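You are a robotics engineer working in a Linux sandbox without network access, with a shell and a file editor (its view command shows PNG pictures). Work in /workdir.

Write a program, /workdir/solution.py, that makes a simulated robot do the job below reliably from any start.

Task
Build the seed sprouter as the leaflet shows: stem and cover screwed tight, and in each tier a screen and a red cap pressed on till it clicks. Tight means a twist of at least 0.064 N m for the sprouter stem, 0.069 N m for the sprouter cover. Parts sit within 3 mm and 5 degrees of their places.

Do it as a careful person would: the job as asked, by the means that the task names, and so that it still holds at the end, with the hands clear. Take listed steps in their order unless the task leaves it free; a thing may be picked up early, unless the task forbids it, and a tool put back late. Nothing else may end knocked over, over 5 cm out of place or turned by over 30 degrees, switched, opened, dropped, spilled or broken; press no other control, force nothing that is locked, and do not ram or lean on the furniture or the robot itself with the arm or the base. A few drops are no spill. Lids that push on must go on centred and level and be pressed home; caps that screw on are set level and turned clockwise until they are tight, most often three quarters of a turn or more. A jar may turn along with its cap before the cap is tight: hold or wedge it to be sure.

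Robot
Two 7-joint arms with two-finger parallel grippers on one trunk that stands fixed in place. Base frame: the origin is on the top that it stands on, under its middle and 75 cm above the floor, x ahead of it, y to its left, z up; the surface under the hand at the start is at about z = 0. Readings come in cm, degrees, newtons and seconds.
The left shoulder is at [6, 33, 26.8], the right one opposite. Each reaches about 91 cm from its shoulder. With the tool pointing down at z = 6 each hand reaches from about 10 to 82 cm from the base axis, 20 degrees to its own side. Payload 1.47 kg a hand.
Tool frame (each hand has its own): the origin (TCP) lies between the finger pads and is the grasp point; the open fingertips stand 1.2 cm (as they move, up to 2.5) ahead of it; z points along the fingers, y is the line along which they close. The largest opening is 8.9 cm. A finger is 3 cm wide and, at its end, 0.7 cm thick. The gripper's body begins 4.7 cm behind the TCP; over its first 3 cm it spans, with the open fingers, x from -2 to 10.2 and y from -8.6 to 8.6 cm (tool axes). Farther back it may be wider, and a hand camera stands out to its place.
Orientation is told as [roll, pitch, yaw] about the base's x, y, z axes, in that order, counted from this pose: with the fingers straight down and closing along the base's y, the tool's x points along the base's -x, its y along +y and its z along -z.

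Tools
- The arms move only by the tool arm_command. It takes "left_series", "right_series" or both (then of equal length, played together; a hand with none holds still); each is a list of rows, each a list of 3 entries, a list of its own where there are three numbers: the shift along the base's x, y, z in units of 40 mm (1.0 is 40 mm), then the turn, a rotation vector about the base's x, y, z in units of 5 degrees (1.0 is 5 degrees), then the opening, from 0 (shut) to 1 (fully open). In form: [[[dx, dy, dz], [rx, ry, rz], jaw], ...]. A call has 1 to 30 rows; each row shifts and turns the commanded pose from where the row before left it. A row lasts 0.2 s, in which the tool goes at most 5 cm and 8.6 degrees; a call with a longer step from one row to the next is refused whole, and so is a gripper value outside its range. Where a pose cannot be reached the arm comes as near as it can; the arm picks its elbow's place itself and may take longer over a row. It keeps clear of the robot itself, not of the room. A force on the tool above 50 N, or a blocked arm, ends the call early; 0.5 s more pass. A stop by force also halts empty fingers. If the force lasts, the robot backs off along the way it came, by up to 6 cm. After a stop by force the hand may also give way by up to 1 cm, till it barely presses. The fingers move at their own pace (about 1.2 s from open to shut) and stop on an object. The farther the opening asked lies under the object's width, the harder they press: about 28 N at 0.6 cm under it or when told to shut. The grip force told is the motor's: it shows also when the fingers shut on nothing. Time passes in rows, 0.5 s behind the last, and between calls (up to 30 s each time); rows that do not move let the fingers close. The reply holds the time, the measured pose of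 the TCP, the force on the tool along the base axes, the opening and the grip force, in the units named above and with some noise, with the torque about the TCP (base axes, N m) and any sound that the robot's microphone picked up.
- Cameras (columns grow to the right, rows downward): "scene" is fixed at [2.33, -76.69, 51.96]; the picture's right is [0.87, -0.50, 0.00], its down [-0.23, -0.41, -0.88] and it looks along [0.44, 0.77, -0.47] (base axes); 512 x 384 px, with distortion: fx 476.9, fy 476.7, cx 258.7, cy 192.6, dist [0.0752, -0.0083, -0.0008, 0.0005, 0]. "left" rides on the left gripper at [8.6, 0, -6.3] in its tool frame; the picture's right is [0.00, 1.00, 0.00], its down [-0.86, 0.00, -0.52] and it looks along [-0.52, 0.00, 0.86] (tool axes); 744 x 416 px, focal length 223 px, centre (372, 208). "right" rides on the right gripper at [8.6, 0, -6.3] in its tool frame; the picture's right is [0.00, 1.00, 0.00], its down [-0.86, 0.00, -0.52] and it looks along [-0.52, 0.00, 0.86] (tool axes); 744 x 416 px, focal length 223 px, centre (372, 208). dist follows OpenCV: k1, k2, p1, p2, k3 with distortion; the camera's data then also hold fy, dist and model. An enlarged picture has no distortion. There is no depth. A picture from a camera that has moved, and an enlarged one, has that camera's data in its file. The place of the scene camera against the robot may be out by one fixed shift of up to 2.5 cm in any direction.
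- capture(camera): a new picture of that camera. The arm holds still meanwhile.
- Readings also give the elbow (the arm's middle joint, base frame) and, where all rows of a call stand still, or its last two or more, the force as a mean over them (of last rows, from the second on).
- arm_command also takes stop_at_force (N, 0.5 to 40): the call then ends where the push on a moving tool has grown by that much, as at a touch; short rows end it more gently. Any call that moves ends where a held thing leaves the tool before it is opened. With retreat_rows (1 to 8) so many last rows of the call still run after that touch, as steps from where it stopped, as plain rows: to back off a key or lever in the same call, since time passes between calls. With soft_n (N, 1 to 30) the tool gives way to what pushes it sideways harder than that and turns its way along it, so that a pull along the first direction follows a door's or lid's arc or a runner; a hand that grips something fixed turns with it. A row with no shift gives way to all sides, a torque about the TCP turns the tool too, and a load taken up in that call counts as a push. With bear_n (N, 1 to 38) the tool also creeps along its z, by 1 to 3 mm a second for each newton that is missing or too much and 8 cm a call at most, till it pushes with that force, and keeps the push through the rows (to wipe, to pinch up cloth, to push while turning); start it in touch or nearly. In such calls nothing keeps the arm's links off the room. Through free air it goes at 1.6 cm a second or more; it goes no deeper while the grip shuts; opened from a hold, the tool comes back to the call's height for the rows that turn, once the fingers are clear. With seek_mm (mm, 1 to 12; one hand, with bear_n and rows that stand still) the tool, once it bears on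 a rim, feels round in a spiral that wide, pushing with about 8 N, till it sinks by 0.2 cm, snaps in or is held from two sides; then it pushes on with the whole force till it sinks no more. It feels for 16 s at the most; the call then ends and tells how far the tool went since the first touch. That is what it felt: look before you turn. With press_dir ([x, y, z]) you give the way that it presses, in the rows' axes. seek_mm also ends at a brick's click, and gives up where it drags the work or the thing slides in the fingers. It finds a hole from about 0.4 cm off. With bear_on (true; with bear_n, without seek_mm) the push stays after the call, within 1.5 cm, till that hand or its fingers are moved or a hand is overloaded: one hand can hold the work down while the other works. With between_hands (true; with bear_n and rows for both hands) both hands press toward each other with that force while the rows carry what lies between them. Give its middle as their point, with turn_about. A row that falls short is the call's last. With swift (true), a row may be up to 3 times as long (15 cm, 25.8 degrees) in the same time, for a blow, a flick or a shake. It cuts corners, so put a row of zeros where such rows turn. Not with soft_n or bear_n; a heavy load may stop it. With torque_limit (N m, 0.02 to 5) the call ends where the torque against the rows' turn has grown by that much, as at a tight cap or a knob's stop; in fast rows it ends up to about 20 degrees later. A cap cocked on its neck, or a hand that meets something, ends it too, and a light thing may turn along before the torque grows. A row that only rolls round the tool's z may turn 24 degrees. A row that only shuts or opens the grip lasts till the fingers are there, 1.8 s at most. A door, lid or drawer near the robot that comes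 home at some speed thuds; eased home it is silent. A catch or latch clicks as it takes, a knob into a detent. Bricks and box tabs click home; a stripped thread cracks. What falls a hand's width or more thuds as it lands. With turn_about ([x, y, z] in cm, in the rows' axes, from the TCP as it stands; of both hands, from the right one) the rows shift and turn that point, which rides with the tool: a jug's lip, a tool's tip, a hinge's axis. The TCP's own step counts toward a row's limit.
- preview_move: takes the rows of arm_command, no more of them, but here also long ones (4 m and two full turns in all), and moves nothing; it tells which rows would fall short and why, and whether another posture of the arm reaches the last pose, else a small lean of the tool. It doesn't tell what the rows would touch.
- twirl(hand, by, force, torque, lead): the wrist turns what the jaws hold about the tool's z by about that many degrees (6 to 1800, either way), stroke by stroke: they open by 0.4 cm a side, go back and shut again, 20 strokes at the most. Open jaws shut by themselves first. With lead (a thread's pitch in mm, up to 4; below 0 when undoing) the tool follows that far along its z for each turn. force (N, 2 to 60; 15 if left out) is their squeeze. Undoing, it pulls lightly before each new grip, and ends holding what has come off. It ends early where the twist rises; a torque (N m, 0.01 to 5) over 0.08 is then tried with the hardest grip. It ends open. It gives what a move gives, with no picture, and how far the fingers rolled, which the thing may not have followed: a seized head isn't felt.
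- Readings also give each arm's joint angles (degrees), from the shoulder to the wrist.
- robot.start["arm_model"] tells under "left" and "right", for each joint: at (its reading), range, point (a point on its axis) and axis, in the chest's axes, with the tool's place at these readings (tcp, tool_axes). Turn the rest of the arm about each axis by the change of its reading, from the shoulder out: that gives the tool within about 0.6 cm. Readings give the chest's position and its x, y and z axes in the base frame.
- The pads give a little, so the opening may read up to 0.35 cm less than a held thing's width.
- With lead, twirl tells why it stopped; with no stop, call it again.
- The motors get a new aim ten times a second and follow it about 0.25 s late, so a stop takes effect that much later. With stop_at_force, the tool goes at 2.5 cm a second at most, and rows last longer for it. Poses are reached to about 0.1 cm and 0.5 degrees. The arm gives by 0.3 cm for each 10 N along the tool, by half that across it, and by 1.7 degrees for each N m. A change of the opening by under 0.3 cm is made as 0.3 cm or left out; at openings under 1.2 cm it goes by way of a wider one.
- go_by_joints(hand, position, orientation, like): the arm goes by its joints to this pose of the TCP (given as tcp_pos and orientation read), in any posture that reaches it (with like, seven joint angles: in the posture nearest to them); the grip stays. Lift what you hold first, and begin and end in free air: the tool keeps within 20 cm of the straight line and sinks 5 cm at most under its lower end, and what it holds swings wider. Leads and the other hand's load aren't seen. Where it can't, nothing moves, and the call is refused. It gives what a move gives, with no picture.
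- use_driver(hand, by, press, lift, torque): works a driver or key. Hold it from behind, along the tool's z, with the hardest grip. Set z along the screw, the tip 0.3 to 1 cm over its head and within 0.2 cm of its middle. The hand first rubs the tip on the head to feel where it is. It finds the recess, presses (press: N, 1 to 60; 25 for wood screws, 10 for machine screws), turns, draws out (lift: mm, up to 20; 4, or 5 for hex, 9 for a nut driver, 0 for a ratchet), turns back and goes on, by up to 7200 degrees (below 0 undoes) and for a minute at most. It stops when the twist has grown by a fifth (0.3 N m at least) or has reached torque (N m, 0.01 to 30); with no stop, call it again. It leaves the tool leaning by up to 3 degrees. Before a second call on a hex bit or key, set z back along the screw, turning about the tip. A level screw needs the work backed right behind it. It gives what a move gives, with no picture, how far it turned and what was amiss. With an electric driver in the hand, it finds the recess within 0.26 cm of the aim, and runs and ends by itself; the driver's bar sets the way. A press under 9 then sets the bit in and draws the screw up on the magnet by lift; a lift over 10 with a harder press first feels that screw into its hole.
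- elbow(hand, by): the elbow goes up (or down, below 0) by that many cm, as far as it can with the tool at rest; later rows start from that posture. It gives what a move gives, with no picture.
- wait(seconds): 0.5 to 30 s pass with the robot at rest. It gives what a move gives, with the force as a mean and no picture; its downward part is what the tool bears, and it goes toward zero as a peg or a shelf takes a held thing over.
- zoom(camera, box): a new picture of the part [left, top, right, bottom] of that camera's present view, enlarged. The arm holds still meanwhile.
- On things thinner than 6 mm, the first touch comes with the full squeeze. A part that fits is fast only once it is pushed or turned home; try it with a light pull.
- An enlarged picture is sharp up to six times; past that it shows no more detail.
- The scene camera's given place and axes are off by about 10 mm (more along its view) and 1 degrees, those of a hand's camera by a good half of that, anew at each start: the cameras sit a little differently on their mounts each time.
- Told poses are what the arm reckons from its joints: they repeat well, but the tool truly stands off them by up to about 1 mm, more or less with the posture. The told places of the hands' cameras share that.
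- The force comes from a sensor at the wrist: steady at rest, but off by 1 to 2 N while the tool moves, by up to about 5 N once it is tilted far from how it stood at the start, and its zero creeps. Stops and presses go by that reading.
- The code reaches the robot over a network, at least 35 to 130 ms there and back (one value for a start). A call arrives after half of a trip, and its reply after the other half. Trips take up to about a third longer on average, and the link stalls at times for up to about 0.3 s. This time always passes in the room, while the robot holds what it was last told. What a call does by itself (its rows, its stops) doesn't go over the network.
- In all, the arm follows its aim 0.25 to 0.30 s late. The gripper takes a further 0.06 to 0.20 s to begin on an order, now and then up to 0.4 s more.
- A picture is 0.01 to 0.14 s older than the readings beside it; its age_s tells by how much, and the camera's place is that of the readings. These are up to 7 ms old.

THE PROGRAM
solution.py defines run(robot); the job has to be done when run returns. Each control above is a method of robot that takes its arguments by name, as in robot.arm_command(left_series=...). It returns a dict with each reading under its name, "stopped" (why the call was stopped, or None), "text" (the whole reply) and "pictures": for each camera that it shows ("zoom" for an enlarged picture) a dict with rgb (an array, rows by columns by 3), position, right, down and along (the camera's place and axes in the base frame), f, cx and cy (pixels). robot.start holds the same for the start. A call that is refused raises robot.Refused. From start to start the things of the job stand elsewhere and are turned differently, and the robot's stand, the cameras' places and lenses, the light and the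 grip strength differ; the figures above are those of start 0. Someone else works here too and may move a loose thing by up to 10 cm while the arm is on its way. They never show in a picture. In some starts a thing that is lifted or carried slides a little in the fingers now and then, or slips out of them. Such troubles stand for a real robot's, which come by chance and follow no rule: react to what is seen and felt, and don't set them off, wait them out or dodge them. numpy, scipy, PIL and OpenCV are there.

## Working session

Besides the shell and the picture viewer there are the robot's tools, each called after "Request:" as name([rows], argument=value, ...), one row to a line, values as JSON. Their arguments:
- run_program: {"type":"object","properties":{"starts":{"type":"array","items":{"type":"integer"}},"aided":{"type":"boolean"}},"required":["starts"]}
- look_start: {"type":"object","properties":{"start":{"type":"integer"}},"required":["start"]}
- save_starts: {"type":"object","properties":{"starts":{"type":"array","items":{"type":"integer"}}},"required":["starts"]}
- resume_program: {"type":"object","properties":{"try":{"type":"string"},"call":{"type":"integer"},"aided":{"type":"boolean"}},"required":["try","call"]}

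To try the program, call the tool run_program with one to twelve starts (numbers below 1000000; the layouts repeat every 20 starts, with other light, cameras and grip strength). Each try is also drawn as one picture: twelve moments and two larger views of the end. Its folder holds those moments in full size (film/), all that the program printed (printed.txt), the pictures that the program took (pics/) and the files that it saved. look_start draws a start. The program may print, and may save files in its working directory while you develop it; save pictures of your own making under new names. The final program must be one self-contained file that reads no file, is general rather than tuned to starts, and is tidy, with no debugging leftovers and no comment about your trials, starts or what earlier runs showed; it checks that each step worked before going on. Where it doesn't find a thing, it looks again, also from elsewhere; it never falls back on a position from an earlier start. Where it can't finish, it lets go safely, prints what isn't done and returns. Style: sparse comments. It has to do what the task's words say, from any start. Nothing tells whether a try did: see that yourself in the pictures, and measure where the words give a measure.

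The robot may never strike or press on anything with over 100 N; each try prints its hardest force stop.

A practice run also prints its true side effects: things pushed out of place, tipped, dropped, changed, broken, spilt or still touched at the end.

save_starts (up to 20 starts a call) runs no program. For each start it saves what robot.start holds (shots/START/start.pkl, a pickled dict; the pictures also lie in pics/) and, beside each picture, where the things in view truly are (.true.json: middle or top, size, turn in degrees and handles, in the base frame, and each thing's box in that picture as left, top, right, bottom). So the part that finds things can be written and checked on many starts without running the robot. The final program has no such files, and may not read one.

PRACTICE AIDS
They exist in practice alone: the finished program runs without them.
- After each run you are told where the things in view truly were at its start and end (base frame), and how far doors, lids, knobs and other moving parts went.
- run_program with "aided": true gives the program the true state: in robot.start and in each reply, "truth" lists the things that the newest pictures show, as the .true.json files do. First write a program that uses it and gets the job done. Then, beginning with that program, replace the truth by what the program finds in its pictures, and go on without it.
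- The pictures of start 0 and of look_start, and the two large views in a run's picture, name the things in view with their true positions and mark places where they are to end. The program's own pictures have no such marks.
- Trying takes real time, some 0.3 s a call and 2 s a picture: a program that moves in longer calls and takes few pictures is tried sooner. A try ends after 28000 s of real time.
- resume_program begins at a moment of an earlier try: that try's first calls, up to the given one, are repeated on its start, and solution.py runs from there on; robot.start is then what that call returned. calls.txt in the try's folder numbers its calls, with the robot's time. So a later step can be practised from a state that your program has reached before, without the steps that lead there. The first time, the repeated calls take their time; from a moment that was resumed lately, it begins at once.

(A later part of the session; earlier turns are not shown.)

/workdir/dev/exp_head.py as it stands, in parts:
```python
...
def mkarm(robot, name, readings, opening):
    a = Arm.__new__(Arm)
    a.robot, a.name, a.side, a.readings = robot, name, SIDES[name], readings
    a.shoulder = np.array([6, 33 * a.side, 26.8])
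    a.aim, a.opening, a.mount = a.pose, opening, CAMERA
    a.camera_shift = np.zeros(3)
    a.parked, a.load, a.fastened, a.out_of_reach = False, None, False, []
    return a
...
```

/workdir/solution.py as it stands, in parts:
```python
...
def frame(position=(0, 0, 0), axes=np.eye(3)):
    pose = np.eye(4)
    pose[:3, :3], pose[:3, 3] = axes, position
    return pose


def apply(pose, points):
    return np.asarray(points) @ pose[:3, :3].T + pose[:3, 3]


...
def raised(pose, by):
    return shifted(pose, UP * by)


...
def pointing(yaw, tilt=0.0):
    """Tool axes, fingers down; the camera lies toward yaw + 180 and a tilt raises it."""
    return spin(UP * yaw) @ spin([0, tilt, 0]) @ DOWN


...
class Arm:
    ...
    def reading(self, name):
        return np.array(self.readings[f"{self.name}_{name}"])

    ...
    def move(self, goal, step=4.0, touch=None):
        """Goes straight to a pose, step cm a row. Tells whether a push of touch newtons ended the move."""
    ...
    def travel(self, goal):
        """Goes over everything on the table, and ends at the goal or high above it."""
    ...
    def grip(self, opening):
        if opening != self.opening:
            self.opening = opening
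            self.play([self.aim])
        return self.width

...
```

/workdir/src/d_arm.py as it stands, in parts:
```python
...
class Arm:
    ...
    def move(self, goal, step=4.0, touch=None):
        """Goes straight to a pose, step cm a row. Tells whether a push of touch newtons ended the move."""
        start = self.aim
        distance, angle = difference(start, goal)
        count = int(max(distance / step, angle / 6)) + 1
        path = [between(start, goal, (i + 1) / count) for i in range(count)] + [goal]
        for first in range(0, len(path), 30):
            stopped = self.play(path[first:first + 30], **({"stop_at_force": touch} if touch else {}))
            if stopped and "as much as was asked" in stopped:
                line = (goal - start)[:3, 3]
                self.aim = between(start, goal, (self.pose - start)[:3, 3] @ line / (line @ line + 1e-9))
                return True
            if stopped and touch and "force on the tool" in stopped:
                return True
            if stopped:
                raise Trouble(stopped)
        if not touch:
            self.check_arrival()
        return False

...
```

```bash
cd /workdir; awk '$1>=115 && $1<=182' runs/030_start55/dev.txt | sed -E 's/ +/ /g; s/\[ /[/g; s/ \]/]/g; s/stop_at_force/saf/; s/arm_c //; s/stops so far.*//' | grep -vE "find_mark|go_by" | cut -c1-175
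```

```text
 116 257.9 l 3 {'saf': 7} [43.07 8.06 19.19] [0.1 24.1 45.1] F [0.1 -0.1 -0.3] w 2.4
 117 257.9 FIT 20 sight_stack stack v [26] m 0.66 d [0.01 0.04 -0.02] turn 0.1 err [0.03 0.05 -0.01] true [35.1, 0.0, 3.0] yaw -90.0 tilt 0
 118 263.1 l 6 {'saf': 7} [36.03 1.03 19.17] [0.1 24.1 45.] F [-0.1 -0.1 -0.2] w 2.4
 119 263.1 FIT 21 in_hand tier v [27] m 0.57 d [0.02 -0.01 -0.] turn 0.0 err [0.03 0.01 -0.09] true [35.1, 0.1, 17.2] yaw -90.0 tilt 0
 120 264.5 l 2 [36.05 1.05 19.16] [0.1 24.1 45.1] F [0. -0.1 -0.3] w 2.4
 121 271.2 l 30 {'saf': 6} [36.1 1. 11.94] [0.1 24.1 45.1] F [0.1 -0.1 -0.5] w 2.4
 122 275.4 l 18 {'saf': 6} [36.1 1.02 7.9] [0.1 24.1 45.1] F [-0.3 -0.3 -0.1] w 2.4
 123 276.7 l 1 [36.1 1.02 7.89] [0.1 24.1 45.1] F [0.3 0. 0.3] w 3.58
 124 278.4 l 5 [36.11 1.05 10.93] [0.1 24.1 45.1] F [0.3 -0.3 0.2] w 3.58
 124 278.4 == on_stack tier left
 125 280.4 l 6 [36.02 0.99 23.26] [-0.1 24. 45.] F [0.1 -0.2 0.1] w 3.58
 127 284.3 l 1 [34.35 1.04 23.07] [0.1 21.9 120.1] F [0.1 -0.2 0.] w 8.83
 128 284.3 FIT 22 sight_stack stack v [28] m 0.67 d [-0. -0.01 0.02] turn 0.0 err [0.02 0.04 0.01] true [35.1, 0.0, 3.0] yaw -90.0 tilt 0
 129 284.3 FIT 23 on_stack tier v [29] m 0.35 d [-0.05 0.01 -0.05] turn 0.4 err [0.07 0.06 -0.04] true [35.0, 0.0, 5.4] yaw -90.0 tilt 0
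 129 284.3 == add screen
 132 290.7 FIT 24 inspect screen v [30] m 0.81 d [0.04 0.06 0.04] turn 0.7 err [0.05 -0.04 0.06] true [50.5, -16.0, 2.0] yaw 0.0 tilt 0
 132 290.7 == pick left screen
 135 299.4 l 1 [49.96 -14.88 23.01] [-0.7 24. 115.2] F [0. -0.2 -0.1] w 4.35
 136 306.8 l 10 {'saf': 7} [49.91 -14.84 6.86] [-0.7 24. 115.2] F [-0.2 -0.2 0.] w 4.35
 137 306.8 FIT 25 pick screen v [31] m 0.80 d [0.01 0.07 -0.11] turn 0.8 err [0.07 0.03 -0.05] true [50.5, -16.0, 2.0] yaw 0.0 tilt 0
 138 308.0 l 2 [50. -14.75 6.81] [0. 23.9 115.] F [0.2 -0.1 0.] w 4.35
 139 310.7 l 10 {'saf': 7} [50.04 -14.77 4.23] [0. 23.9 115.] F [0.1 -0.3 0.2] w 4.35
 140 312.2 l 1 [50.05 -14.77 4.26] [0. 23.9 115.] F [0.1 -0.3 0.3] w 3.07
 141 313.8 l 5 [50.06 -14.77 7.29] [0. 23.9 115.] F [0. -0.3 -0.4] w 3.07
 141 313.8 == insert left
 142 316.1 l 8 [49.99 -14.79 23.] [0.3 23.8 115.2] F [0.1 0. -0.3] w 3.07
 144 321.3 l 3 {'saf': 7} [45.32 4.85 19.09] [0. 24. 25.] F [0.2 -0.2 -0.1] w 3.04
 145 321.3 FIT 26 sight_stack stack v [32] m 0.48 d [-0.02 -0. 0.01] turn 0.2 err [0.01 0.04 0.02] true [35.1, 0.0, 3.0] yaw -90.0 tilt 0
 146 326.7 l 7 {'saf': 7} [36.27 0.58 19.05] [0. 23.9 25.] F [0.3 -0.1 -0.2] w 3.04
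 147 326.7 FIT 27 in_hand screen v [33] m 0.81 d [0.28 0.14 -0.06] turn 3.0 err [0.04 0. 0.01] true [35.4, 0.2, 16.6] yaw -88.0 tilt 3
 148 328.0 l 2 [35.87 0.36 19.24] [0. 20.9 22.2] F [0. -0.1 -0.1] w 3.04
 149 334.7 l 30 {'saf': 6} [35.92 0.39 11.66] [0. 21. 22.2] F [-0.1 -0.2 -0.1] w 3.04
 150 338.1 l 21 {'saf': 6} [35.9 0.34 8.83] [0. 21. 22.2] F [-0.3 0.6 1.6] w 3.04 >> TOUCH14
 151 339.6 l 9 {'saf': 11} [35.91 0.32 8.83] [-0.6 20.9 22.] F [0.4 -0.2 0.6] w 3.04 >> TOUCH4
 152 356.8 l 6 {'bear_n': 8, 'seek_mm': 3} [35.78 0.62 8.79] [-0.5 21.2 23.] F [5.4 2.2 6.4] w 3.04 T [-0.16 0.34 -0.1] >> the left tool went since the first touch: [-0.1, 0.3
 153 373.7 l 6 {'bear_n': 8, 'seek_mm': 3} [35.59 0.8 8.85] [-0.5 21.2 27.5] F [0.1 7.2 8.4] w 3.04 T [-0.43 0.1 -0.08] >> the left tool went since the first touch: [-0.22, 0.
 154 376.8 l 12 [35.32 0.64 18.82] [0. 21.2 26.5] F [0.2 0.1 -0.3] w 3.04
 155 381.8 l 7 {'saf': 7} [45.17 4.67 18.91] [0.1 23.8 24.1] F [0.1 -0.3 -0.5] w 3.04
 156 381.8 FIT 28 sight_stack stack v [34] m 0.44 d [-0.3 0.47 0.02] turn 0.1 err [0.01 0.02 0.05] true [34.8, 0.5, 3.0] yaw -84.0 tilt 0
 157 387.2 l 7 {'saf': 7} [35.71 0.97 18.98] [0.4 23.8 28.8] F [0.1 -0.2 -0.3] w 3.04
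 158 387.2 FIT 29 in_hand screen v [35] m 0.81 d [0.26 0.13 -0.06] turn 3.0 err [-0.01 0.03 -0.06] true [34.9, 0.5, 16.6] yaw -84.0 tilt 3
 159 388.5 l 2 [35.29 0.68 19.11] [0.4 20.8 26.5] F [0. 0. -0.2] w 3.04
 160 395.2 l 30 {'saf': 6} [35.29 0.66 11.61] [0.4 20.8 26.5] F [-0.1 -0.2 -0.2] w 3.04
 161 397.2 l 21 {'saf': 6} [35.34 0.59 10.46] [0.3 20.8 26.5] F [0.1 -0.2 1.] w 3.04 >> TOUCH7
 162 398.6 l 16 {'saf': 11} [35.3 0.7 10.45] [0.4 20.9 26.5] F [0.2 1.2 1.3] w 3.04 >> TOUCH4
 163 406.0 l 6 {'bear_n': 8, 'seek_mm': 3} [35.43 0.95 8.88] [-1. 20.5 27.] F [-0.7 1.2 1.5] w 3.04 T [-0.07 0. -0.01] >> the left tool went since the first touch: [0.07, 0.32
 164 423.3 l 6 {'bear_n': 8, 'seek_mm': 3} [35.5 0.83 8.85] [-1.3 20.6 27.9] F [-0.8 7.1 7.9] w 3.04 T [-0.37 0.12 -0.09] >> the left tool went since the first touch: [0.03, -
 165 426.3 l 12 [35.3 0.74 18.82] [-0.7 20.6 27.6] F [0. -0.4 -0.4] w 3.04
 166 431.4 l 7 {'saf': 7} [45.18 4.73 18.93] [0.3 23.6 24.5] F [-0.2 -0.1 -0.2] w 3.04
 167 431.4 FIT 30 sight_stack stack v [36] m 0.46 d [-0.09 -0. -0.04] turn 0.1 err [0.03 0.03 0.01] true [34.7, 0.5, 3.0] yaw -83.0 tilt 0
 168 436.9 l 7 {'saf': 7} [35.63 1.13 18.97] [0.4 23.8 34.8] F [-0.2 -0.2 -0.2] w 3.04
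 169 436.9 FIT 31 in_hand screen v [37] m 0.81 d [0.26 0.19 -0.07] turn 2.9 err [0.07 0.03 -0.08] true [34.8, 0.6, 16.6] yaw -78.0 tilt 3
 170 438.2 l 2 [35.27 0.7 19.06] [0.5 21.1 32.1] F [-0.1 -0.3 -0.2] w 3.04
 171 444.9 l 30 {'saf': 6} [35.25 0.8 11.52] [0.5 21.1 32.1] F [0. -0.4 -0.5] w 3.04
 172 448.1 l 21 {'saf': 6} [35.28 0.79 9.04] [0.5 21.1 32.1] F [0.3 0.2 0.8] w 3.04 >> TOUCH13
 173 449.7 l 10 {'saf': 11} [35.39 0.81 8.87] [0.6 21.6 32.] F [-0.3 0.4 0.6] w 3.04 >> TOUCH5
 174 467.0 l 6 {'bear_n': 8, 'seek_mm': 3} [35.56 1.22 8.76] [0.8 20.9 32.5] F [-6.7 -3.5 11.2] w 3.04 T [-0.2 -0.04 -0.07] >> the left tool went since the first touch: [0.16,
 175 481.9 l 6 {'bear_n': 8, 'seek_mm': 3} [35.42 1.76 8.02] [3. 22.7 37.9] F [0.2 0.1 0.3] w 3.04 T [-0.01 -0.02 -0.03] >> the left tool went since the first touch: [-0.14, 0
 176 483.1 l 1 [35.42 1.76 8.02] [3. 22.7 37.9] F [-0.1 0. 0.2] w 4.35
 177 484.8 l 5 [35.41 1.74 11.] [3. 22.7 37.9] F [-0.1 -0.3 0.] w 4.35
 177 484.8 == on_stack screen left
 178 486.6 l 6 [35.46 1.77 23.28] [3. 22.6 37.9] F [0.1 -0.1 0.] w 4.35
 180 490.7 l 1 [33.93 1.44 22.99] [0. 22. 119.9] F [-0.2 -0.4 -0.1] w 8.83
 181 490.7 FIT 32 sight_stack stack v [38] m 0.51 d [-0.17 0.62 -0.02] turn 0.1 err [0.06 0.05 -0.01] true [34.5, 1.1, 3.0] yaw -76.0 tilt 0
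 182 490.7 FIT 33 on_stack screen v [39] m 0.77 d [0.07 0.14 0.02] turn 0.3 err [0.03 -0. -0.] true [34.6, 1.3, 5.3] yaw -76.0 tilt 0
 182 490.7 FIT 34 on_stack screen v [39] m 0.77 d [0.07 0.14 -1.28] turn 0.3 err [0.03 -0.01 0.01] true [34.6, 1.3, 5.3] yaw -76.0 tilt 0
 182 490.7 == add cap
```

```bash
cd /workdir; cat dev/exp_head.py; sed -n 100,104p runs/030_start55/calls.txt | cut -c1-150; cat src/*.py > solution.py; cat dev/exp_head.py >> solution.py; cat >> solution.py <<'E'

def run(robot):
    readings = dict(robot.start)
    class S: pass
    arm = mkarm(robot, 'left')
    arm.grip(4.4)
    top = np.array([35.08, 0.0, 14.1])
    for x in (2.2, 2.5, 2.8, 3.1, 3.4, 3.8, 4.3, 5.0, 6.0):
        axes = pointing(25, 0)
        t = frame(top - axes @ [x, 0, -3.7], axes)
        if x == 2.2:
            arm.travel(t); arm.move(t, 2)
        arm.move(t)
        hit = arm.move(raised(t, -4.0), 0.12, 2.5)
        print(x, hit, apply(inv(arm.pose), top).round(2), arm.reading('contact_force'))
        arm.move(t, 1)
E
```

```text
np.set_printoptions(precision=2, suppress=True, linewidth=200)
def mkarm(robot, name, readings, opening):
    a = Arm.__new__(Arm)
    a.robot, a.name, a.side, a.readings = robot, name, SIDES[name], readings
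    a.shoulder = np.array([6, 33 * a.side, 26.8])
    a.aim, a.opening, a.mount = a.pose, opening, CAMERA
    a.camera_shift = np.zeros(3)
    a.parked, a.load, a.fastened, a.out_of_reach = False, None, False, []
    return a
def show(a, tag, r=None):
    extra = [l for l in r['text'].split('\n') if l and not l.startswith(('left_', 'right_', 'chest', 'time', 'left joints', 'right joints'))] if r else ''
    print(tag, a.readings['time'], a.reading('tcp_pos'), a.reading('orientation'), 'F', a.reading('contact_force'), 'T', a.reading('torque'), 'w', a.width, str(extra)[:150])
100 226.5 s arm_command
101 226.6 s zoom
102 226.9 s zoom
103 229.6 s go_by_joints
104 232.6 s go_by_joints
```

```bash
cd /workdir; sed -i "s/arm = mkarm(robot, 'left')/arm = mkarm(robot, 'left', readings, 8.9)/" solution.py; awk '$1==100' runs/030_start55/dev.txt | cut -c1-100
```

```text
 100  226.5   r arm_c 1  [34.35 -1.24 23.06] [   0.   22. -120.] F [-0.1 -0.3  0.4] w 8.9
```

Request:
resume_program(try="030_start55", call=100, aided=true)

```text
start 55: the program crashed; ended at 231 s after 4 calls; force stops 0; side effects: none; picture: runs/031_start55/film.png
truly, at the start (base frame, cm): sprouter tier middle [45.7, 15.2, 2.4], turned -96.0 degrees; seed screen middle [50.5, -16.0, 2.0], turned 0.0 degrees; sprouter tier middle [44.0, 31.2, 2.4], turned 147.0 degrees; seed screen middle [44.2, -28.1, 2.0], turned 3.0 degrees; sprouter tier middle [28.9, 32.3, 2.4], turned -88.0 degrees; seed screen middle [26.2, -31.7, 2.0], turned -84.0 degrees; sprouter stem middle [49.5, 0.0, 6.0], turned -90.0 degrees; siphon cap middle [25.1, -1.6, 1.7], turned 164.0 degrees; siphon cap middle [29.5, -23.8, 1.7], turned 32.0 degrees; siphon cap middle [54.7, -23.6, 1.7], turned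 -29.0 degrees; sprouter cover middle [25.2, 16.8, 2.5], turned -126.0 degrees; sprouter base middle [35.0, 0.0, 3.0], turned -90.0 degrees; sprouter work board middle [40.0, 0.0, 1.1], turned -90.0 degrees; sprouter leaflet middle [67.6, -4.3, 13.3], turned -90.0 degrees; orange t-shirt middle [73.6, 29.3, 3.2], its own corners (two of the hem, then the upper outer ends) [[75.0, 21.1, 0.2], [73.2, 27.9, 0.2], [83.9, 33.9, 0.1], [66.1, 23.6, 0.1]], the middle of its top edge [76.1, 37.0, 0.6], 19% lying open
truly, at the end (base frame, cm): sprouter tier middle [45.7, 15.2, 2.4], turned -96.0 degrees; seed screen middle [50.5, -16.0, 2.0], turned 0.0 degrees; sprouter tier middle [44.0, 31.2, 2.4], turned 147.0 degrees; seed screen middle [44.2, -28.1, 2.0], turned 3.0 degrees; sprouter tier middle [28.9, 32.3, 2.4], turned -88.0 degrees; seed screen middle [26.2, -31.7, 2.0], turned -84.0 degrees; sprouter stem middle [35.1, 0.0, 9.0], turned -132.0 degrees; siphon cap middle [22.4, -0.7, 0.8], turned -133.0 degrees; siphon cap middle [29.5, -23.7, 1.7], turned 94.0 degrees; siphon cap middle [54.7, -23.8, 1.7], turned -101.0 degrees; sprouter cover middle [25.2, 16.8, 2.5], turned -126.0 degrees; sprouter base middle [35.1, 0.0, 3.0], turned -90.0 degrees; sprouter work board middle [40.0, 0.0, 1.1], turned -90.0 degrees; sprouter leaflet middle [67.6, -4.3, 13.3], turned -90.0 degrees
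    reply = getattr(self.robot, control)(**arguments)
           ~~~~~~~~~~~~^^
Refused: it found no way there; nothing moved

During handling of the above exception, another exception occurred:

Traceback (most recent call last):
  File "solution.py", line 752, in travel
    self.swing_to(goal)
    ~~~~~~~~~~~~~^^^^^^
  File "solution.py", line 763, in swing_to
    stopped = self.call("go_by_joints", hand=self.name, position=goal[:3, 3].tolist(),
              ~~~~~~~~~^^^^^^^^^^^^^^^^^^^^^^^^^^^^^^^^^^^^^^^^^^^^^^^^^^^^^^^^^^^^^^^
  File "solution.py", line 678, in call
    raise Trouble(f"{control} was refused: {refusal}")
<run_path>.Trouble: go_by_joints was refused: it found no way there; nothing moved

During handling of the above exception, another exception occurred:

Traceback (most recent call last):
  File "solution.py", line 676, in call
    reply = getattr(self.robot, control)(**arguments)
Refused: it found no way there; nothing moved

During handling of the above exception, another exception occurred:

Traceback (most recent call last):
  File "solution.py", line 1520, in run
    arm.travel(t); arm.move(t, 2)
    ~~~~~~~~~~^^^
  File "solution.py", line 756, in travel
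    self.swing_to(goal)
    ~~~~~~~~~~~~~^^^^^^
  File "solution.py", line 763, in swing_to
    stopped = self.call("go_by_joints", hand=self.name, position=goal[:3, 3].tolist(),
              ~~~~~~~~~^^^^^^^^^^^^^^^^^^^^^^^^^^^^^^^^^^^^^^^^^^^^^^^^^^^^^^^^^^^^^^^
  File "solution.py", line 678, in call
    raise Trouble(f"{control} was refused: {refusal}")
<run_path>.Trouble: go_by_joints was refused: it found no way there; nothing moved
```

```bash
cd /workdir; sed -i "s/    arm.grip(4.4)$/    mkarm(robot, 'right', readings, 8.9).park(); arm.grip(4.4)/" solution.py; tail -18 solution.py | head -6
```

```text
    extra = [l for l in r['text'].split('\n') if l and not l.startswith(('left_', 'right_', 'chest', 'time', 'left joints', 'right joints'))] if r else ''
    print(tag, a.readings['time'], a.reading('tcp_pos'), a.reading('orientation'), 'F', a.reading('contact_force'), 'T', a.reading('torque'), 'w', a.width, str(extra)[:150])

def run(robot):
    readings = dict(robot.start)
    class S: pass
```

Request:
resume_program(try="030_start55", call=100)

```text
start 55: the program ran to its end; ended at 313 s after 35 calls; force stops 0; side effects: none; picture: runs/032_start55/film.png
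truly, at the start (base frame, cm): sprouter tier middle [45.7, 15.2, 2.4], turned -96.0 degrees; seed screen middle [50.5, -16.0, 2.0], turned 0.0 degrees; sprouter tier middle [44.0, 31.2, 2.4], turned 147.0 degrees; seed screen middle [44.2, -28.1, 2.0], turned 3.0 degrees; sprouter tier middle [28.9, 32.3, 2.4], turned -88.0 degrees; seed screen middle [26.2, -31.7, 2.0], turned -84.0 degrees; sprouter stem middle [49.5, 0.0, 6.0], turned -90.0 degrees; siphon cap middle [25.1, -1.6, 1.7], turned 164.0 degrees; siphon cap middle [29.5, -23.8, 1.7], turned 32.0 degrees; siphon cap middle [54.7, -23.6, 1.7], turned -29.0 degrees; sprouter cover middle [25.2, 16.8, 2.5], turned -126.0 degrees; sprouter base middle [35.0, 0.0, 3.0], turned -90.0 degrees; sprouter work board middle [40.0, 0.0, 1.1], turned -90.0 degrees; sprouter leaflet middle [67.6, -4.3, 13.3], turned -90.0 degrees; orange t-shirt middle [73.6, 29.3, 3.2], its own corners (two of the hem, then the upper outer ends) [[75.0, 21.1, 0.2], [73.2, 27.9, 0.2], [83.9, 33.9, 0.1], [66.1, 23.6, 0.1]], the middle of its top edge [76.1, 37.0, 0.6], 19% lying open
truly, at the end (base frame, cm): sprouter tier middle [45.7, 15.2, 2.4], turned -96.0 degrees; seed screen middle [50.5, -16.0, 2.0], turned 0.0 degrees; sprouter tier middle [44.0, 31.2, 2.4], turned 147.0 degrees; seed screen middle [44.2, -28.1, 2.0], turned 3.0 degrees; sprouter tier middle [28.9, 32.3, 2.4], turned -88.0 degrees; seed screen middle [26.2, -31.7, 2.0], turned -84.0 degrees; sprouter stem middle [35.1, 0.0, 9.0], turned -131.0 degrees; siphon cap middle [22.4, -0.7, 0.8], turned -133.0 degrees; siphon cap middle [29.5, -23.7, 1.7], turned 94.0 degrees; siphon cap middle [54.7, -23.8, 1.7], turned -101.0 degrees; sprouter cover middle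 [25.2, 16.8, 2.5], turned -126.0 degrees; sprouter base middle [35.1, 0.0, 3.0], turned -90.0 degrees; sprouter work board middle [40.0, 0.0, 1.1], turned -90.0 degrees; sprouter leaflet middle [67.6, -4.3, 13.3], turned -90.0 degrees; herb stand work board middle [40.0, -12.5, -23.7], turned 0.0 degrees; orange t-shirt middle [73.6, 29.3, 3.2], its own corners (two of the hem, then the upper outer ends) [[75.0, 21.1, 0.2], [73.2, 27.9, 0.2], [83.9, 33.9, 0.1], [66.1, 23.6, 0.1]], the middle of its top edge [76.1, 37.0, 0.6], 19% lying open
2.2 True [ 2.2   0.   -4.68] [-0.4  0.2  0.8]
2.5 True [ 2.52 -0.01 -4.69] [-0.3 -0.1  0.6]
2.8 True [ 2.77 -0.01 -4.67] [-0.7  0.2  0.6]
3.1 True [ 3.14 -0.04 -5.95] [-0.2  0.1  0.7]
3.4 True [ 3.44  0.01 -6.05] [0.5 0.7 0.5]
3.8 False [ 3.82 -0.02 -7.8 ] [ 0.  -0.2  0. ]
4.3 False [ 4.27 -0.01 -7.86] [0.2 0.  0.2]
5.0 True [ 5.01 -0.   -7.9 ] [ 0.1 -0.1  0. ]
6.0 False [ 5.99  0.02 -7.75] [ 0.1 -0.3  0.1]
```

```bash
cd /workdir; for f in runs/02[1-9]*/dev.txt runs/030*/dev.txt; do awk -v f=$f '/== add/{k=$5} /seek_mm/{printf "%s %s %s | ", substr(f,6,11), k, $0; print ""}' $f; done | sed -E 's/ +/ /g; s/\{.*\}.*first touch://' | cut -c1-210 | grep -v 030_start55; echo; for f in runs/02[6-9]*/dev.txt runs/030*/dev.txt; do grep -h "in_hand \(tier\|screen\)" $f | sed -E 's/.*in_hand (\w+).* d (\[[^]]*\]) turn ([0-9.]+).*/\3/' ; done | sort -n | awk '{a[NR]=$1} END{print NR, a[int(NR*.5)], a[int(NR*.8)], a[int(NR*.9)], a[NR-3],a[NR-2],a[NR-1],a[NR]}'; grep -h "FIT.*in_hand" runs/0[12]*/dev.txt | sed -E 's/.*in_hand (\w+).* d (\[[^]]*\]) turn ([0-9.]+).*/\3 \1 \2/' | sort -rn | head -12
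```

```text
021_start14 cover 504 1076.7 l arm_c 6  [-0.11, -0.03, -0.53] | stopped in row 6 (left hand): it sank and bears again, or is held from two sides; the commanded pose is now the measured one | 
021_start24 tier 139 317.8 l arm_c 6  [-0.53, 0.03, -0.06] | 
021_start24 tier 140 334.6 l arm_c 6  [-0.26, 0.22, -0.07] | 
021_start33 stem 54 114.0 l arm_c 6  [-0.03, 0.03, -0.01] | stopped in row 6 (left hand): it sank and bears again, or is held from two sides; the commanded pose is now the measured one | 
026_start38 cover 476 1001.0 l arm_c 6  [0.08, -0.03, -0.01] | 
027_start42 stem 99 220.1 l arm_c 6  [0.35, -0.08, -0.01] | stopped in row 6 (left hand): it sank and bears again, or is held from two sides; the commanded pose is now the measured one | 
029_start52 stem 54 110.2 l arm_c 6  [-0.32, -0.18, -0.89] | stopped in row 6 (left hand): it sank and bears again, or is held from two sides; the commanded pose is now the measured one | 

61 0.2 0.4 0.6 1.6 2.9 3.0 3.0
3.6 cap [-0.19 -0.02 -0.4 ]
3.2 cap [-0.06 -0.03 -0.19]
2.7 screen [ 0.22 -0.1  -0.35]
2.7 screen [ 0.19 -0.08 -0.36]
2.7 cap [-0.09  0.   -0.26]
2.5 cap [-0.14 -0.04 -0.37]
2.5 cap [ 0.02 -0.05 -0.09]
2.4 cap [-0.01 -0.03 -0.1 ]
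2.3 cap [-0.15 -0.02 -0.5 ]
2.1 screen [ 0.08  0.02 -0.24]
2.1 cap [-0.04 -0.01 -0.08]
2.1 cap [ 0.08 -0.   -0.27]
```

```bash
cd /workdir; ls; ls dev src; wc -l src/*; cat dev/build.sh; cat dev/ed.py; ls runs | tail -30
```

```text
dev
dev.txt
pics
runs
shots
solution.py
src
start0
dev:
ba.py
build.sh
caps.py
clicks.py
ctx.sh
drift.py
ed.py
ex.py
ex2.py
ex3.py
exp_head.py
geo.py
intier.py
lib.py
marks.py
marks2.py
mont.py
mounts.pkl
nudges.py
plan.py
sc.py
seg.sh
src_026
sweeps.py
tiers.py
turns.py
z_dev.py
z_inject.py

src:
a_geom.py
b_vision.py
c_find.py
d_arm.py
e_bench.py
f_job.py
  103 src/a_geom.py
  240 src/b_vision.py
  291 src/c_find.py
  226 src/d_arm.py
   85 src/e_bench.py
  550 src/f_job.py
 1495 total
#!/bin/bash
cd /workdir
cat src/*.py > solution.py
if [ "$1" != final ]; then cat dev/z_dev.py >> solution.py; fi
python3 -m pyflakes solution.py 2>/dev/null; python3 -c "exec(open('solution.py').read())" && wc -l solution.py
def sub(f,a,b,n=1):
    s=open(f).read(); assert s.count(a)>=1,(f,a); assert n!=1 or s.count(a)==1,(f,a,s.count(a)); open(f,'w').write(s.replace(a,b))
def span(f,a,b,new):
    s=open(f).read(); i=s.index(a); j=s.index(b,i) if b else len(s); open(f,'w').write(s[:i]+new+s[j:])
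A,B,C,D,Eb,F=('/workdir/src/'+x for x in('a_geom.py','b_vision.py','c_find.py','d_arm.py','e_bench.py','f_job.py'))
019_start24
020_start9
021_start14
021_start19
021_start24
021_start29
021_start33
021_start46
022_start29
023_start29
024_start29
025_start29
026_start27
026_start31
026_start38
027_start41
027_start42
027_start45
027_start50
028_start43
028_start48
028_start52
029_start43
029_start48
029_start52
030_start54
030_start55
030_start56
031_start55
032_start55
```

```bash
cd /workdir; cat src/a_geom.py src/b_vision.py
```

```text
"""Builds the seed sprouter: stem, three times tier, screen and cap, then the cover.

Lengths are in cm and angles in degrees. Poses are 4 x 4 matrices. A part's z is its axis, its
origin the middle of its lower end, and its x points to its spigot or to the hole for it.
"""
import cv2
import numpy as np
from numpy.linalg import inv, norm
from scipy.optimize import least_squares
from scipy.spatial.transform import Rotation

SIDES = {"left": 1, "right": -1}
DOWN = np.diag([-1.0, 1.0, -1.0])
UP = np.array([0.0, 0.0, 1.0])


def spin(vector):
    return Rotation.from_rotvec(vector, degrees=True).as_matrix()


def rotvec(matrix):
    return Rotation.from_matrix(matrix).as_rotvec(degrees=True)


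def frame(position=(0, 0, 0), axes=np.eye(3)):
    pose = np.eye(4)
    pose[:3, :3], pose[:3, 3] = axes, position
    return pose


def apply(pose, points):
    return np.asarray(points) @ pose[:3, :3].T + pose[:3, 3]


def shifted(pose, by):
    return frame(by) @ pose


def raised(pose, by):
    return shifted(pose, UP * by)


def turned(pose, angle):
    return pose @ frame(axes=spin(UP * angle))


def pointing(yaw, tilt=0.0):
    """Tool axes, fingers down; the camera lies toward yaw + 180 and a tilt raises it."""
    return spin(UP * yaw) @ spin([0, tilt, 0]) @ DOWN


def wrap(angle):
    return (angle + 180) % 360 - 180


def bearing(vector):
    return np.degrees(np.arctan2(vector[1], vector[0]))


def heading(angle):
    return np.array([np.cos(np.radians(angle)), np.sin(np.radians(angle)), 0.0])


def unit(vector):
    return vector / np.maximum(norm(vector, axis=-1, keepdims=True), 1e-9)


def swing(axis):
    """The shortest rotation vector that takes the vertical to this axis."""
    cross = np.cross(UP, axis) + [1e-12, 0, 0]
    return cross / norm(cross) * np.degrees(np.arctan2(norm(cross), axis[2]))


def lean(pose):
    return norm(swing(pose[:3, 2]))


def apart(a, b):
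    return norm(a[:2, 3] - b[:2, 3])


def circle(r, z, count=24):
    angle = np.arange(count) * 2 * np.pi / count
    return np.c_[r * np.cos(angle), r * np.sin(angle), np.full(count, z)]


def between(a, b, share):
    turn = rotvec(b[:3, :3] @ a[:3, :3].T)
    return frame(a[:3, 3] + share * (b - a)[:3, 3], spin(share * turn) @ a[:3, :3])


def difference(a, b):
    """How far two poses lie apart, in cm and in degrees."""
    return norm((b - a)[:3, 3]), norm(rotvec(b[:3, :3] @ a[:3, :3].T))


def crossing(*lines):
    """Where lines, each through two points, come closest, and by how much they miss each other."""
    across = [np.eye(3) - np.outer(unit(b - a), unit(b - a)) for a, b in lines]
    point = np.linalg.solve(sum(across), sum(m @ a for m, (a, _) in zip(across, lines)))
    return point, sum(norm(m @ (a - point)) for m, (a, _) in zip(across, lines))


class Shape:
    """A turned part: circular edges (r, z), outer walls (r, z0, z1), opaque rings (r0, r1, z0, z1)."""

    def __init__(self, circles, walls=(), rings=()):
        self.circles, self.walls, self.rings = list(circles), list(walls), list(rings)
        self.radius = max(r for r, _ in self.circles)
        self.height = max(z for _, z in self.circles)

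    def carrying(self, other, z):
        return Shape(self.circles + [(r, a + z) for r, a in other.circles],
                     self.walls + [(r, a + z, b + z) for r, a, b in other.walls],
                     self.rings + [(r, s, a + z, b + z) for r, s, a, b in other.rings])

    def surface(self):
        """Points on the part and straight below it."""
        loops = self.circles + [(r, top) for r0, r1, _, top in self.rings for r in np.arange(r1, max(r0, 0), -0.7)]
        return np.concatenate([circle(r, z, int(8 + 12 * r)) for r, top in loops for z in np.arange(top, -0.01, -1)])

    def outline(self, eye):
        """Short strokes, nine points each, along the edges that show from eye."""
        along = np.linspace(-0.45, 0.45, 9)
        strokes = []
        for r, z in self.circles:
            count = int(14 + 7 * r)
            angle = (np.arange(count)[:, None] + along) * 2 * np.pi / count
            strokes.append(np.stack([r * np.cos(angle), r * np.sin(angle), z + 0 * angle], -1))
        for r, low, high in self.walls:
            if norm(eye[:2]) > 1.5 * r:
                count = int(4 + 2 * (high - low))
                z = low + (np.arange(count)[:, None] + 0.5 + along) * (high - low) / count
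                for side in (-1, 1):
                    graze = bearing(eye) + side * np.degrees(np.arccos(r / norm(eye[:2])))
                    strokes.append(r * heading(graze) + z[..., None] * UP)
        strokes = np.concatenate(strokes)
        middle = strokes[:, 4]
        ray = middle[:, None] + unit(eye - middle)[:, None] * np.arange(0.12, 14, 0.12)[:, None]
        r, z = norm(ray[..., :2], axis=-1), ray[..., 2]
        for r0, r1, z0, z1 in self.rings:
            hit = (r > r0 + 0.02) & (r < r1 - 0.02) & (z > z0 + 0.02) & (z < z1 - 0.02)
            keep = ~hit.any(1)
            strokes, r, z = strokes[keep], r[keep], z[keep]
        return strokes


BASE = Shape([(6.5, 2.8), (6.29, 3.0), (5.08, 3.0), (4.69, 1.38), (1.2, 3.0), (1.6, 1.3), (6.5, 1.59), (6.5, 2.06)],
             rings=[(-1, 6.5, 0, 1.3), (5.0, 6.5, 0, 2.8), (5.08, 6.3, 0, 3.0), (-1, 1.2, 0, 3.0),
                    (-1, 0.3, 0, 4.2)])
STEM = Shape([(0.7, 0.13), (0.7, 8.72), (0.49, 9.0), (0.3, 10.1), (0.2, 10.2)], [(0.7, 0.2, 8.6), (0.3, 9.1, 10.0)],
             [(-1, 0.7, 0, 8.7), (-1, 0.5, 0, 9.0), (-1, 0.3, 0, 10.1)])
TIER = Shape([(5.5, 3.0), (5.245, 3.0), (5.25, 0.28), (5.5, 0.1), (1.2, 2.84), (0.75, 3.0), (1.2, 0.3)])
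SCREEN = Shape([(4.98, 0.3), (1.63, 2.17), (1.27, 2.18), (1.64, 0.3)],
               rings=[(1.27, 4.98, 0, 0.3), (1.27, 1.63, 0, 2.17)])
COVER = Shape([(5.6, 0.3), (1.48, 2.82), (1.2, 3.1), (1.48, 1.65)],
              rings=[(-1, 5.6, 0, 0.3), (-1, 1.48, 1.65, 2.82), (-1, 1.2, 0, 3.1)])
CAP = Shape([(0.8, 0.0), (0.47, 0.0), (0.8, 1.8), (0.6, 2.0)], [(0.8, 0.1, 1.7)],
            [(-1, 0.8, 0, 1.8), (-1, 0.68, 0, 2.0)])

CAMERA = frame([8.6, 0, -6.3], np.array([[0, 1, 0], [-0.856, 0, -0.517], [-0.517, 0, 0.856]]).T)
FOCAL, PICTURE = 222.8, np.array([744, 416])
WIDEST = 8.9


def finger_reach(opening):
    return 2.5 - 1.3 * max(0, (opening - 3.5) / (WIDEST - 3.5)) ** 1.7


def finger_boxes(opening):
    """The pads, their backs and the knuckles, as low and high corners in the tool frame."""
    half, tip = opening / 2, finger_reach(opening)
    boxes = []
    for x, thick, z0, z1 in ((1.55, 0.7, tip - 3.9, tip), (1.1, 1.4, -4.7, tip - 1.4), (1.7, 3.2, -4.7, tip - 3.6)):
        boxes += [[(-x, half, z0), (x, half + thick, z1)], [(-x, -half - thick, z0), (x, -half, z1)]]
    return np.array(boxes + [[(-2.1, -6, -12), (2.1, 6, -4.7)]])


class View:
    """A picture from a hand camera, with the tool's pose and the camera's mount."""

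    def __init__(self, picture, tool, mount, opening):
        self.rgb = picture["rgb"].astype(np.float32)
        self.smooth = cv2.GaussianBlur(self.rgb, (0, 0), 0.8)
        self.f, self.centre = picture["f"], np.array([picture["cx"], picture["cy"]]) - 0.5
        self.size = np.array(self.rgb.shape[1::-1])
        self.tool, self.mount, self.opening = tool, mount, opening

    @property
    def eye(self):
        return self.tool @ self.mount

    def project(self, points):
        local = apply(inv(self.eye), points)
        return local[..., :2] / np.maximum(local[..., 2:], 0.1) * self.f + self.centre

    def on_level(self, pixel, z):
        eye = self.eye
        ray = eye[:3, :3] @ np.r_[(np.asarray(pixel) - self.centre) / self.f, 1]
        return eye[:3, 3] + ray * (z - eye[2, 3]) / min(ray[2], -1e-3)

    def scale(self, point):
        return self.f / max(apply(inv(self.eye), point)[2], 1.0)

    def sample(self, pixels):
        grid = pixels.reshape(-1, pixels.shape[-2], 2).astype(np.float32)
        colours = cv2.remap(self.smooth, grid, None, cv2.INTER_LINEAR, borderMode=cv2.BORDER_REPLICATE)
        return colours.reshape(pixels.shape[:-1] + (3,))

    def colours(self, points):
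        return self.sample(self.project(points))

    def shows(self, points, margin=0.06):
        """Which points lie in the picture and not behind the gripper."""
        pixels = self.project(points)
        seen = ((pixels > 3) & (pixels < self.size - 4)).all(-1)
        start = self.mount[:3, 3]
        step = apply(inv(self.tool), points) - start + 1e-9
        for low, high in finger_boxes(self.opening):
            a, b = (low - margin - start) / step, (high + margin - start) / step
            enter, leave = np.minimum(a, b).max(-1), np.maximum(a, b).min(-1)
            seen &= (enter > leave) | (enter > 1)
        return seen


class Edges:
    """The edges that a view shows near a posed shape's outline: up to four across each stroke."""

    def __init__(self, view, shape, pose, reach):
        self.view = view
        strokes = apply(pose, shape.outline(apply(inv(pose), view.eye[:3, 3])))
        self.total = len(strokes)
        strokes = strokes[view.shows(strokes).all(1)]
        self.points = strokes[:, 4]
        self.offset = self.weight = np.zeros((0, 4))
        self.pixels = self.normal = np.zeros((0, 2))
        if not len(strokes):
            return
        pixels = view.project(strokes)
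        normal = unit(np.gradient(pixels, axis=1))[..., ::-1] * [1, -1]
        self.pixels, self.normal = pixels[:, 4], normal[:, 4]
        steps = np.arange(-np.ceil(reach) - 1.5, np.ceil(reach) + 1.6, 0.5)
        profile = view.sample(pixels[:, :, None] + normal[:, :, None] * steps[:, None]).mean(1)
        slope = norm(profile[:, 4:] - profile[:, :-4], axis=-1) / 2
        grain = min(2 * np.percentile(slope, 15), 0.8)
        before, here, after = slope[:, :-2], slope[:, 1:-1], slope[:, 2:]
        strength = np.where((here > before) & (here >= after), np.maximum(here - grain, 0), 0)
        offset = steps[3:-3] + 0.25 * (before - after) / np.minimum(before + after - 2 * here, -1e-6)
        best = np.argsort(-strength, axis=1)[:, :4]
        strength = np.take_along_axis(strength, best, 1)
        self.offset, self.weight = np.take_along_axis(offset, best, 1), strength / (strength + 2)

    def jacobian(self, pivot):
        """Pixels across each stroke for a shift (cm) and a turn (degrees) about the pivot."""
        eye = self.view.eye
        local = apply(inv(eye), self.points)
        depth = local[:, 2:]
        pull = np.c_[self.normal, -(self.normal * local[:, :2]).sum(1, keepdims=True) / depth]
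        pull = pull * self.view.f / depth @ eye[:3, :3].T
        return np.c_[pull, np.radians(np.cross(self.points - pivot, pull))]

    def matched(self, blur=1.2):
        fit = self.weight * np.exp(-0.5 * (self.offset / blur) ** 2)
        best = fit.argmax(1)[:, None]
        return np.take_along_axis(self.offset, best, 1)[:, 0], np.take_along_axis(fit, best, 1)[:, 0]


def freedom(shift, turn=(0, 0, 0), axes=np.eye(3)):
    """The spread that a fit may use: shifts along these axes and turns about them."""
    return np.kron(np.eye(2), axes) * np.r_[shift, turn]


def best_step(jacobian, offset, weight, start, spread):
    """The pose step, in units of its prior spread, that puts most strokes on an edge."""
    rng = np.random.default_rng(0)
    size = len(start)
    jacobian, offset, weight = (a.astype(np.float32) for a in (jacobian, offset, weight))

    def fits(steps, blur):
        miss = (steps.astype(np.float32) @ jacobian.T)[..., None] - offset
        return weight * np.exp(-0.5 * np.minimum(miss / np.float32(blur), 8) ** 2)

    def score(steps, blur):
        return fits(steps, blur).max(-1).sum(-1) - 0.5 * ((steps + start) ** 2).sum(-1)

    def polish(step, blur):
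        for blur in (2 * blur, 1.5 * blur, blur, blur, blur):
            fit = fits(step[None], blur)[0]
            pick = np.arange(len(fit)), fit.argmax(1)
            gain = jacobian.T * fit[pick] / blur ** 2
            step = np.linalg.solve(gain @ jacobian + np.eye(size), gain @ offset[pick] - start)
        return step

    steps = np.zeros((1, size))
    if spread:
        steps = rng.normal(size=(1200, size)) * spread
        for _ in range(5):
            blur = max(1.0, 0.3 * (steps @ jacobian.T).std(0).mean())
            steps = steps[np.argsort(-score(steps, blur))[:30]]
            kick = np.linalg.cholesky(np.cov(steps.T) + 1e-6 * np.eye(size))
            kept = steps
            steps = np.r_[kept, np.repeat(kept, 15, 0) + rng.normal(size=(450, size)) @ kick.T * 0.5]
        steps = np.r_[kept[:8], np.zeros((1, size))]
    steps = np.array([polish(step, 0.8) for step in steps])
    return steps[score(steps, 0.8).argmax()]


def fit(views, shape, guess, spread):
    """Moves a shape onto its edges in the views. Gives its pose and the share of it that matches."""
    pose, state = guess, np.zeros(6)
    centre = UP * shape.height / 2
    for search in (1.0, 0.2, 0, 0):
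        pivot = apply(pose, centre)
        size = norm(spread[:3], axis=0).max() + 0.5 * np.radians(norm(spread[3:], axis=0).max()) * shape.height
        edges = [Edges(v, shape, pose, 3 + 2.2 * search * size * v.scale(pivot)) for v in views]
        if sum(len(e.points) for e in edges) < 12:
            return pose, 0.0
        step = best_step(np.concatenate([e.jacobian(pivot) for e in edges]) @ spread,
                         np.concatenate([e.offset for e in edges]),
                         np.concatenate([e.weight for e in edges]), state, search)
        state += step
        move = spread @ step
        pose = frame(pivot + move[:3], spin(move[3:])) @ shifted(pose, -pivot)
    match = np.concatenate([Edges(v, shape, pose, 3).matched()[1] for v in views])
    return pose, float(match.sum() / max(len(match), 12))


def calibrate(views, poses, level):
    """The camera's mount from the poses, in several views, of the base at this level. Also the base and the misfit."""
    seen = [inv(view.eye) @ pose @ frame(2.5 * UP) for view, pose in zip(views, poses)]

    def mount(x):
        return CAMERA @ frame(x[:3], spin(x[3:6]))

    def misses(x):
        placed = [view.tool @ mount(x) @ pose for view, pose in zip(views, seen)]
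        return np.concatenate([np.r_[(p[:3, 3] - x[6:]) / 0.04, swing(p[:3, 2])[:2] / 0.15] for p in placed]
                              + [x[:6] / 0.7, [(x[8] - 2.5 - level) / 0.03]])

    result = least_squares(misses, np.r_[np.zeros(6), apply(poses[0], 2.5 * UP)])
    return mount(result.x), frame(result.x[6:] - 2.5 * UP), np.sqrt(np.mean(result.fun ** 2))
```

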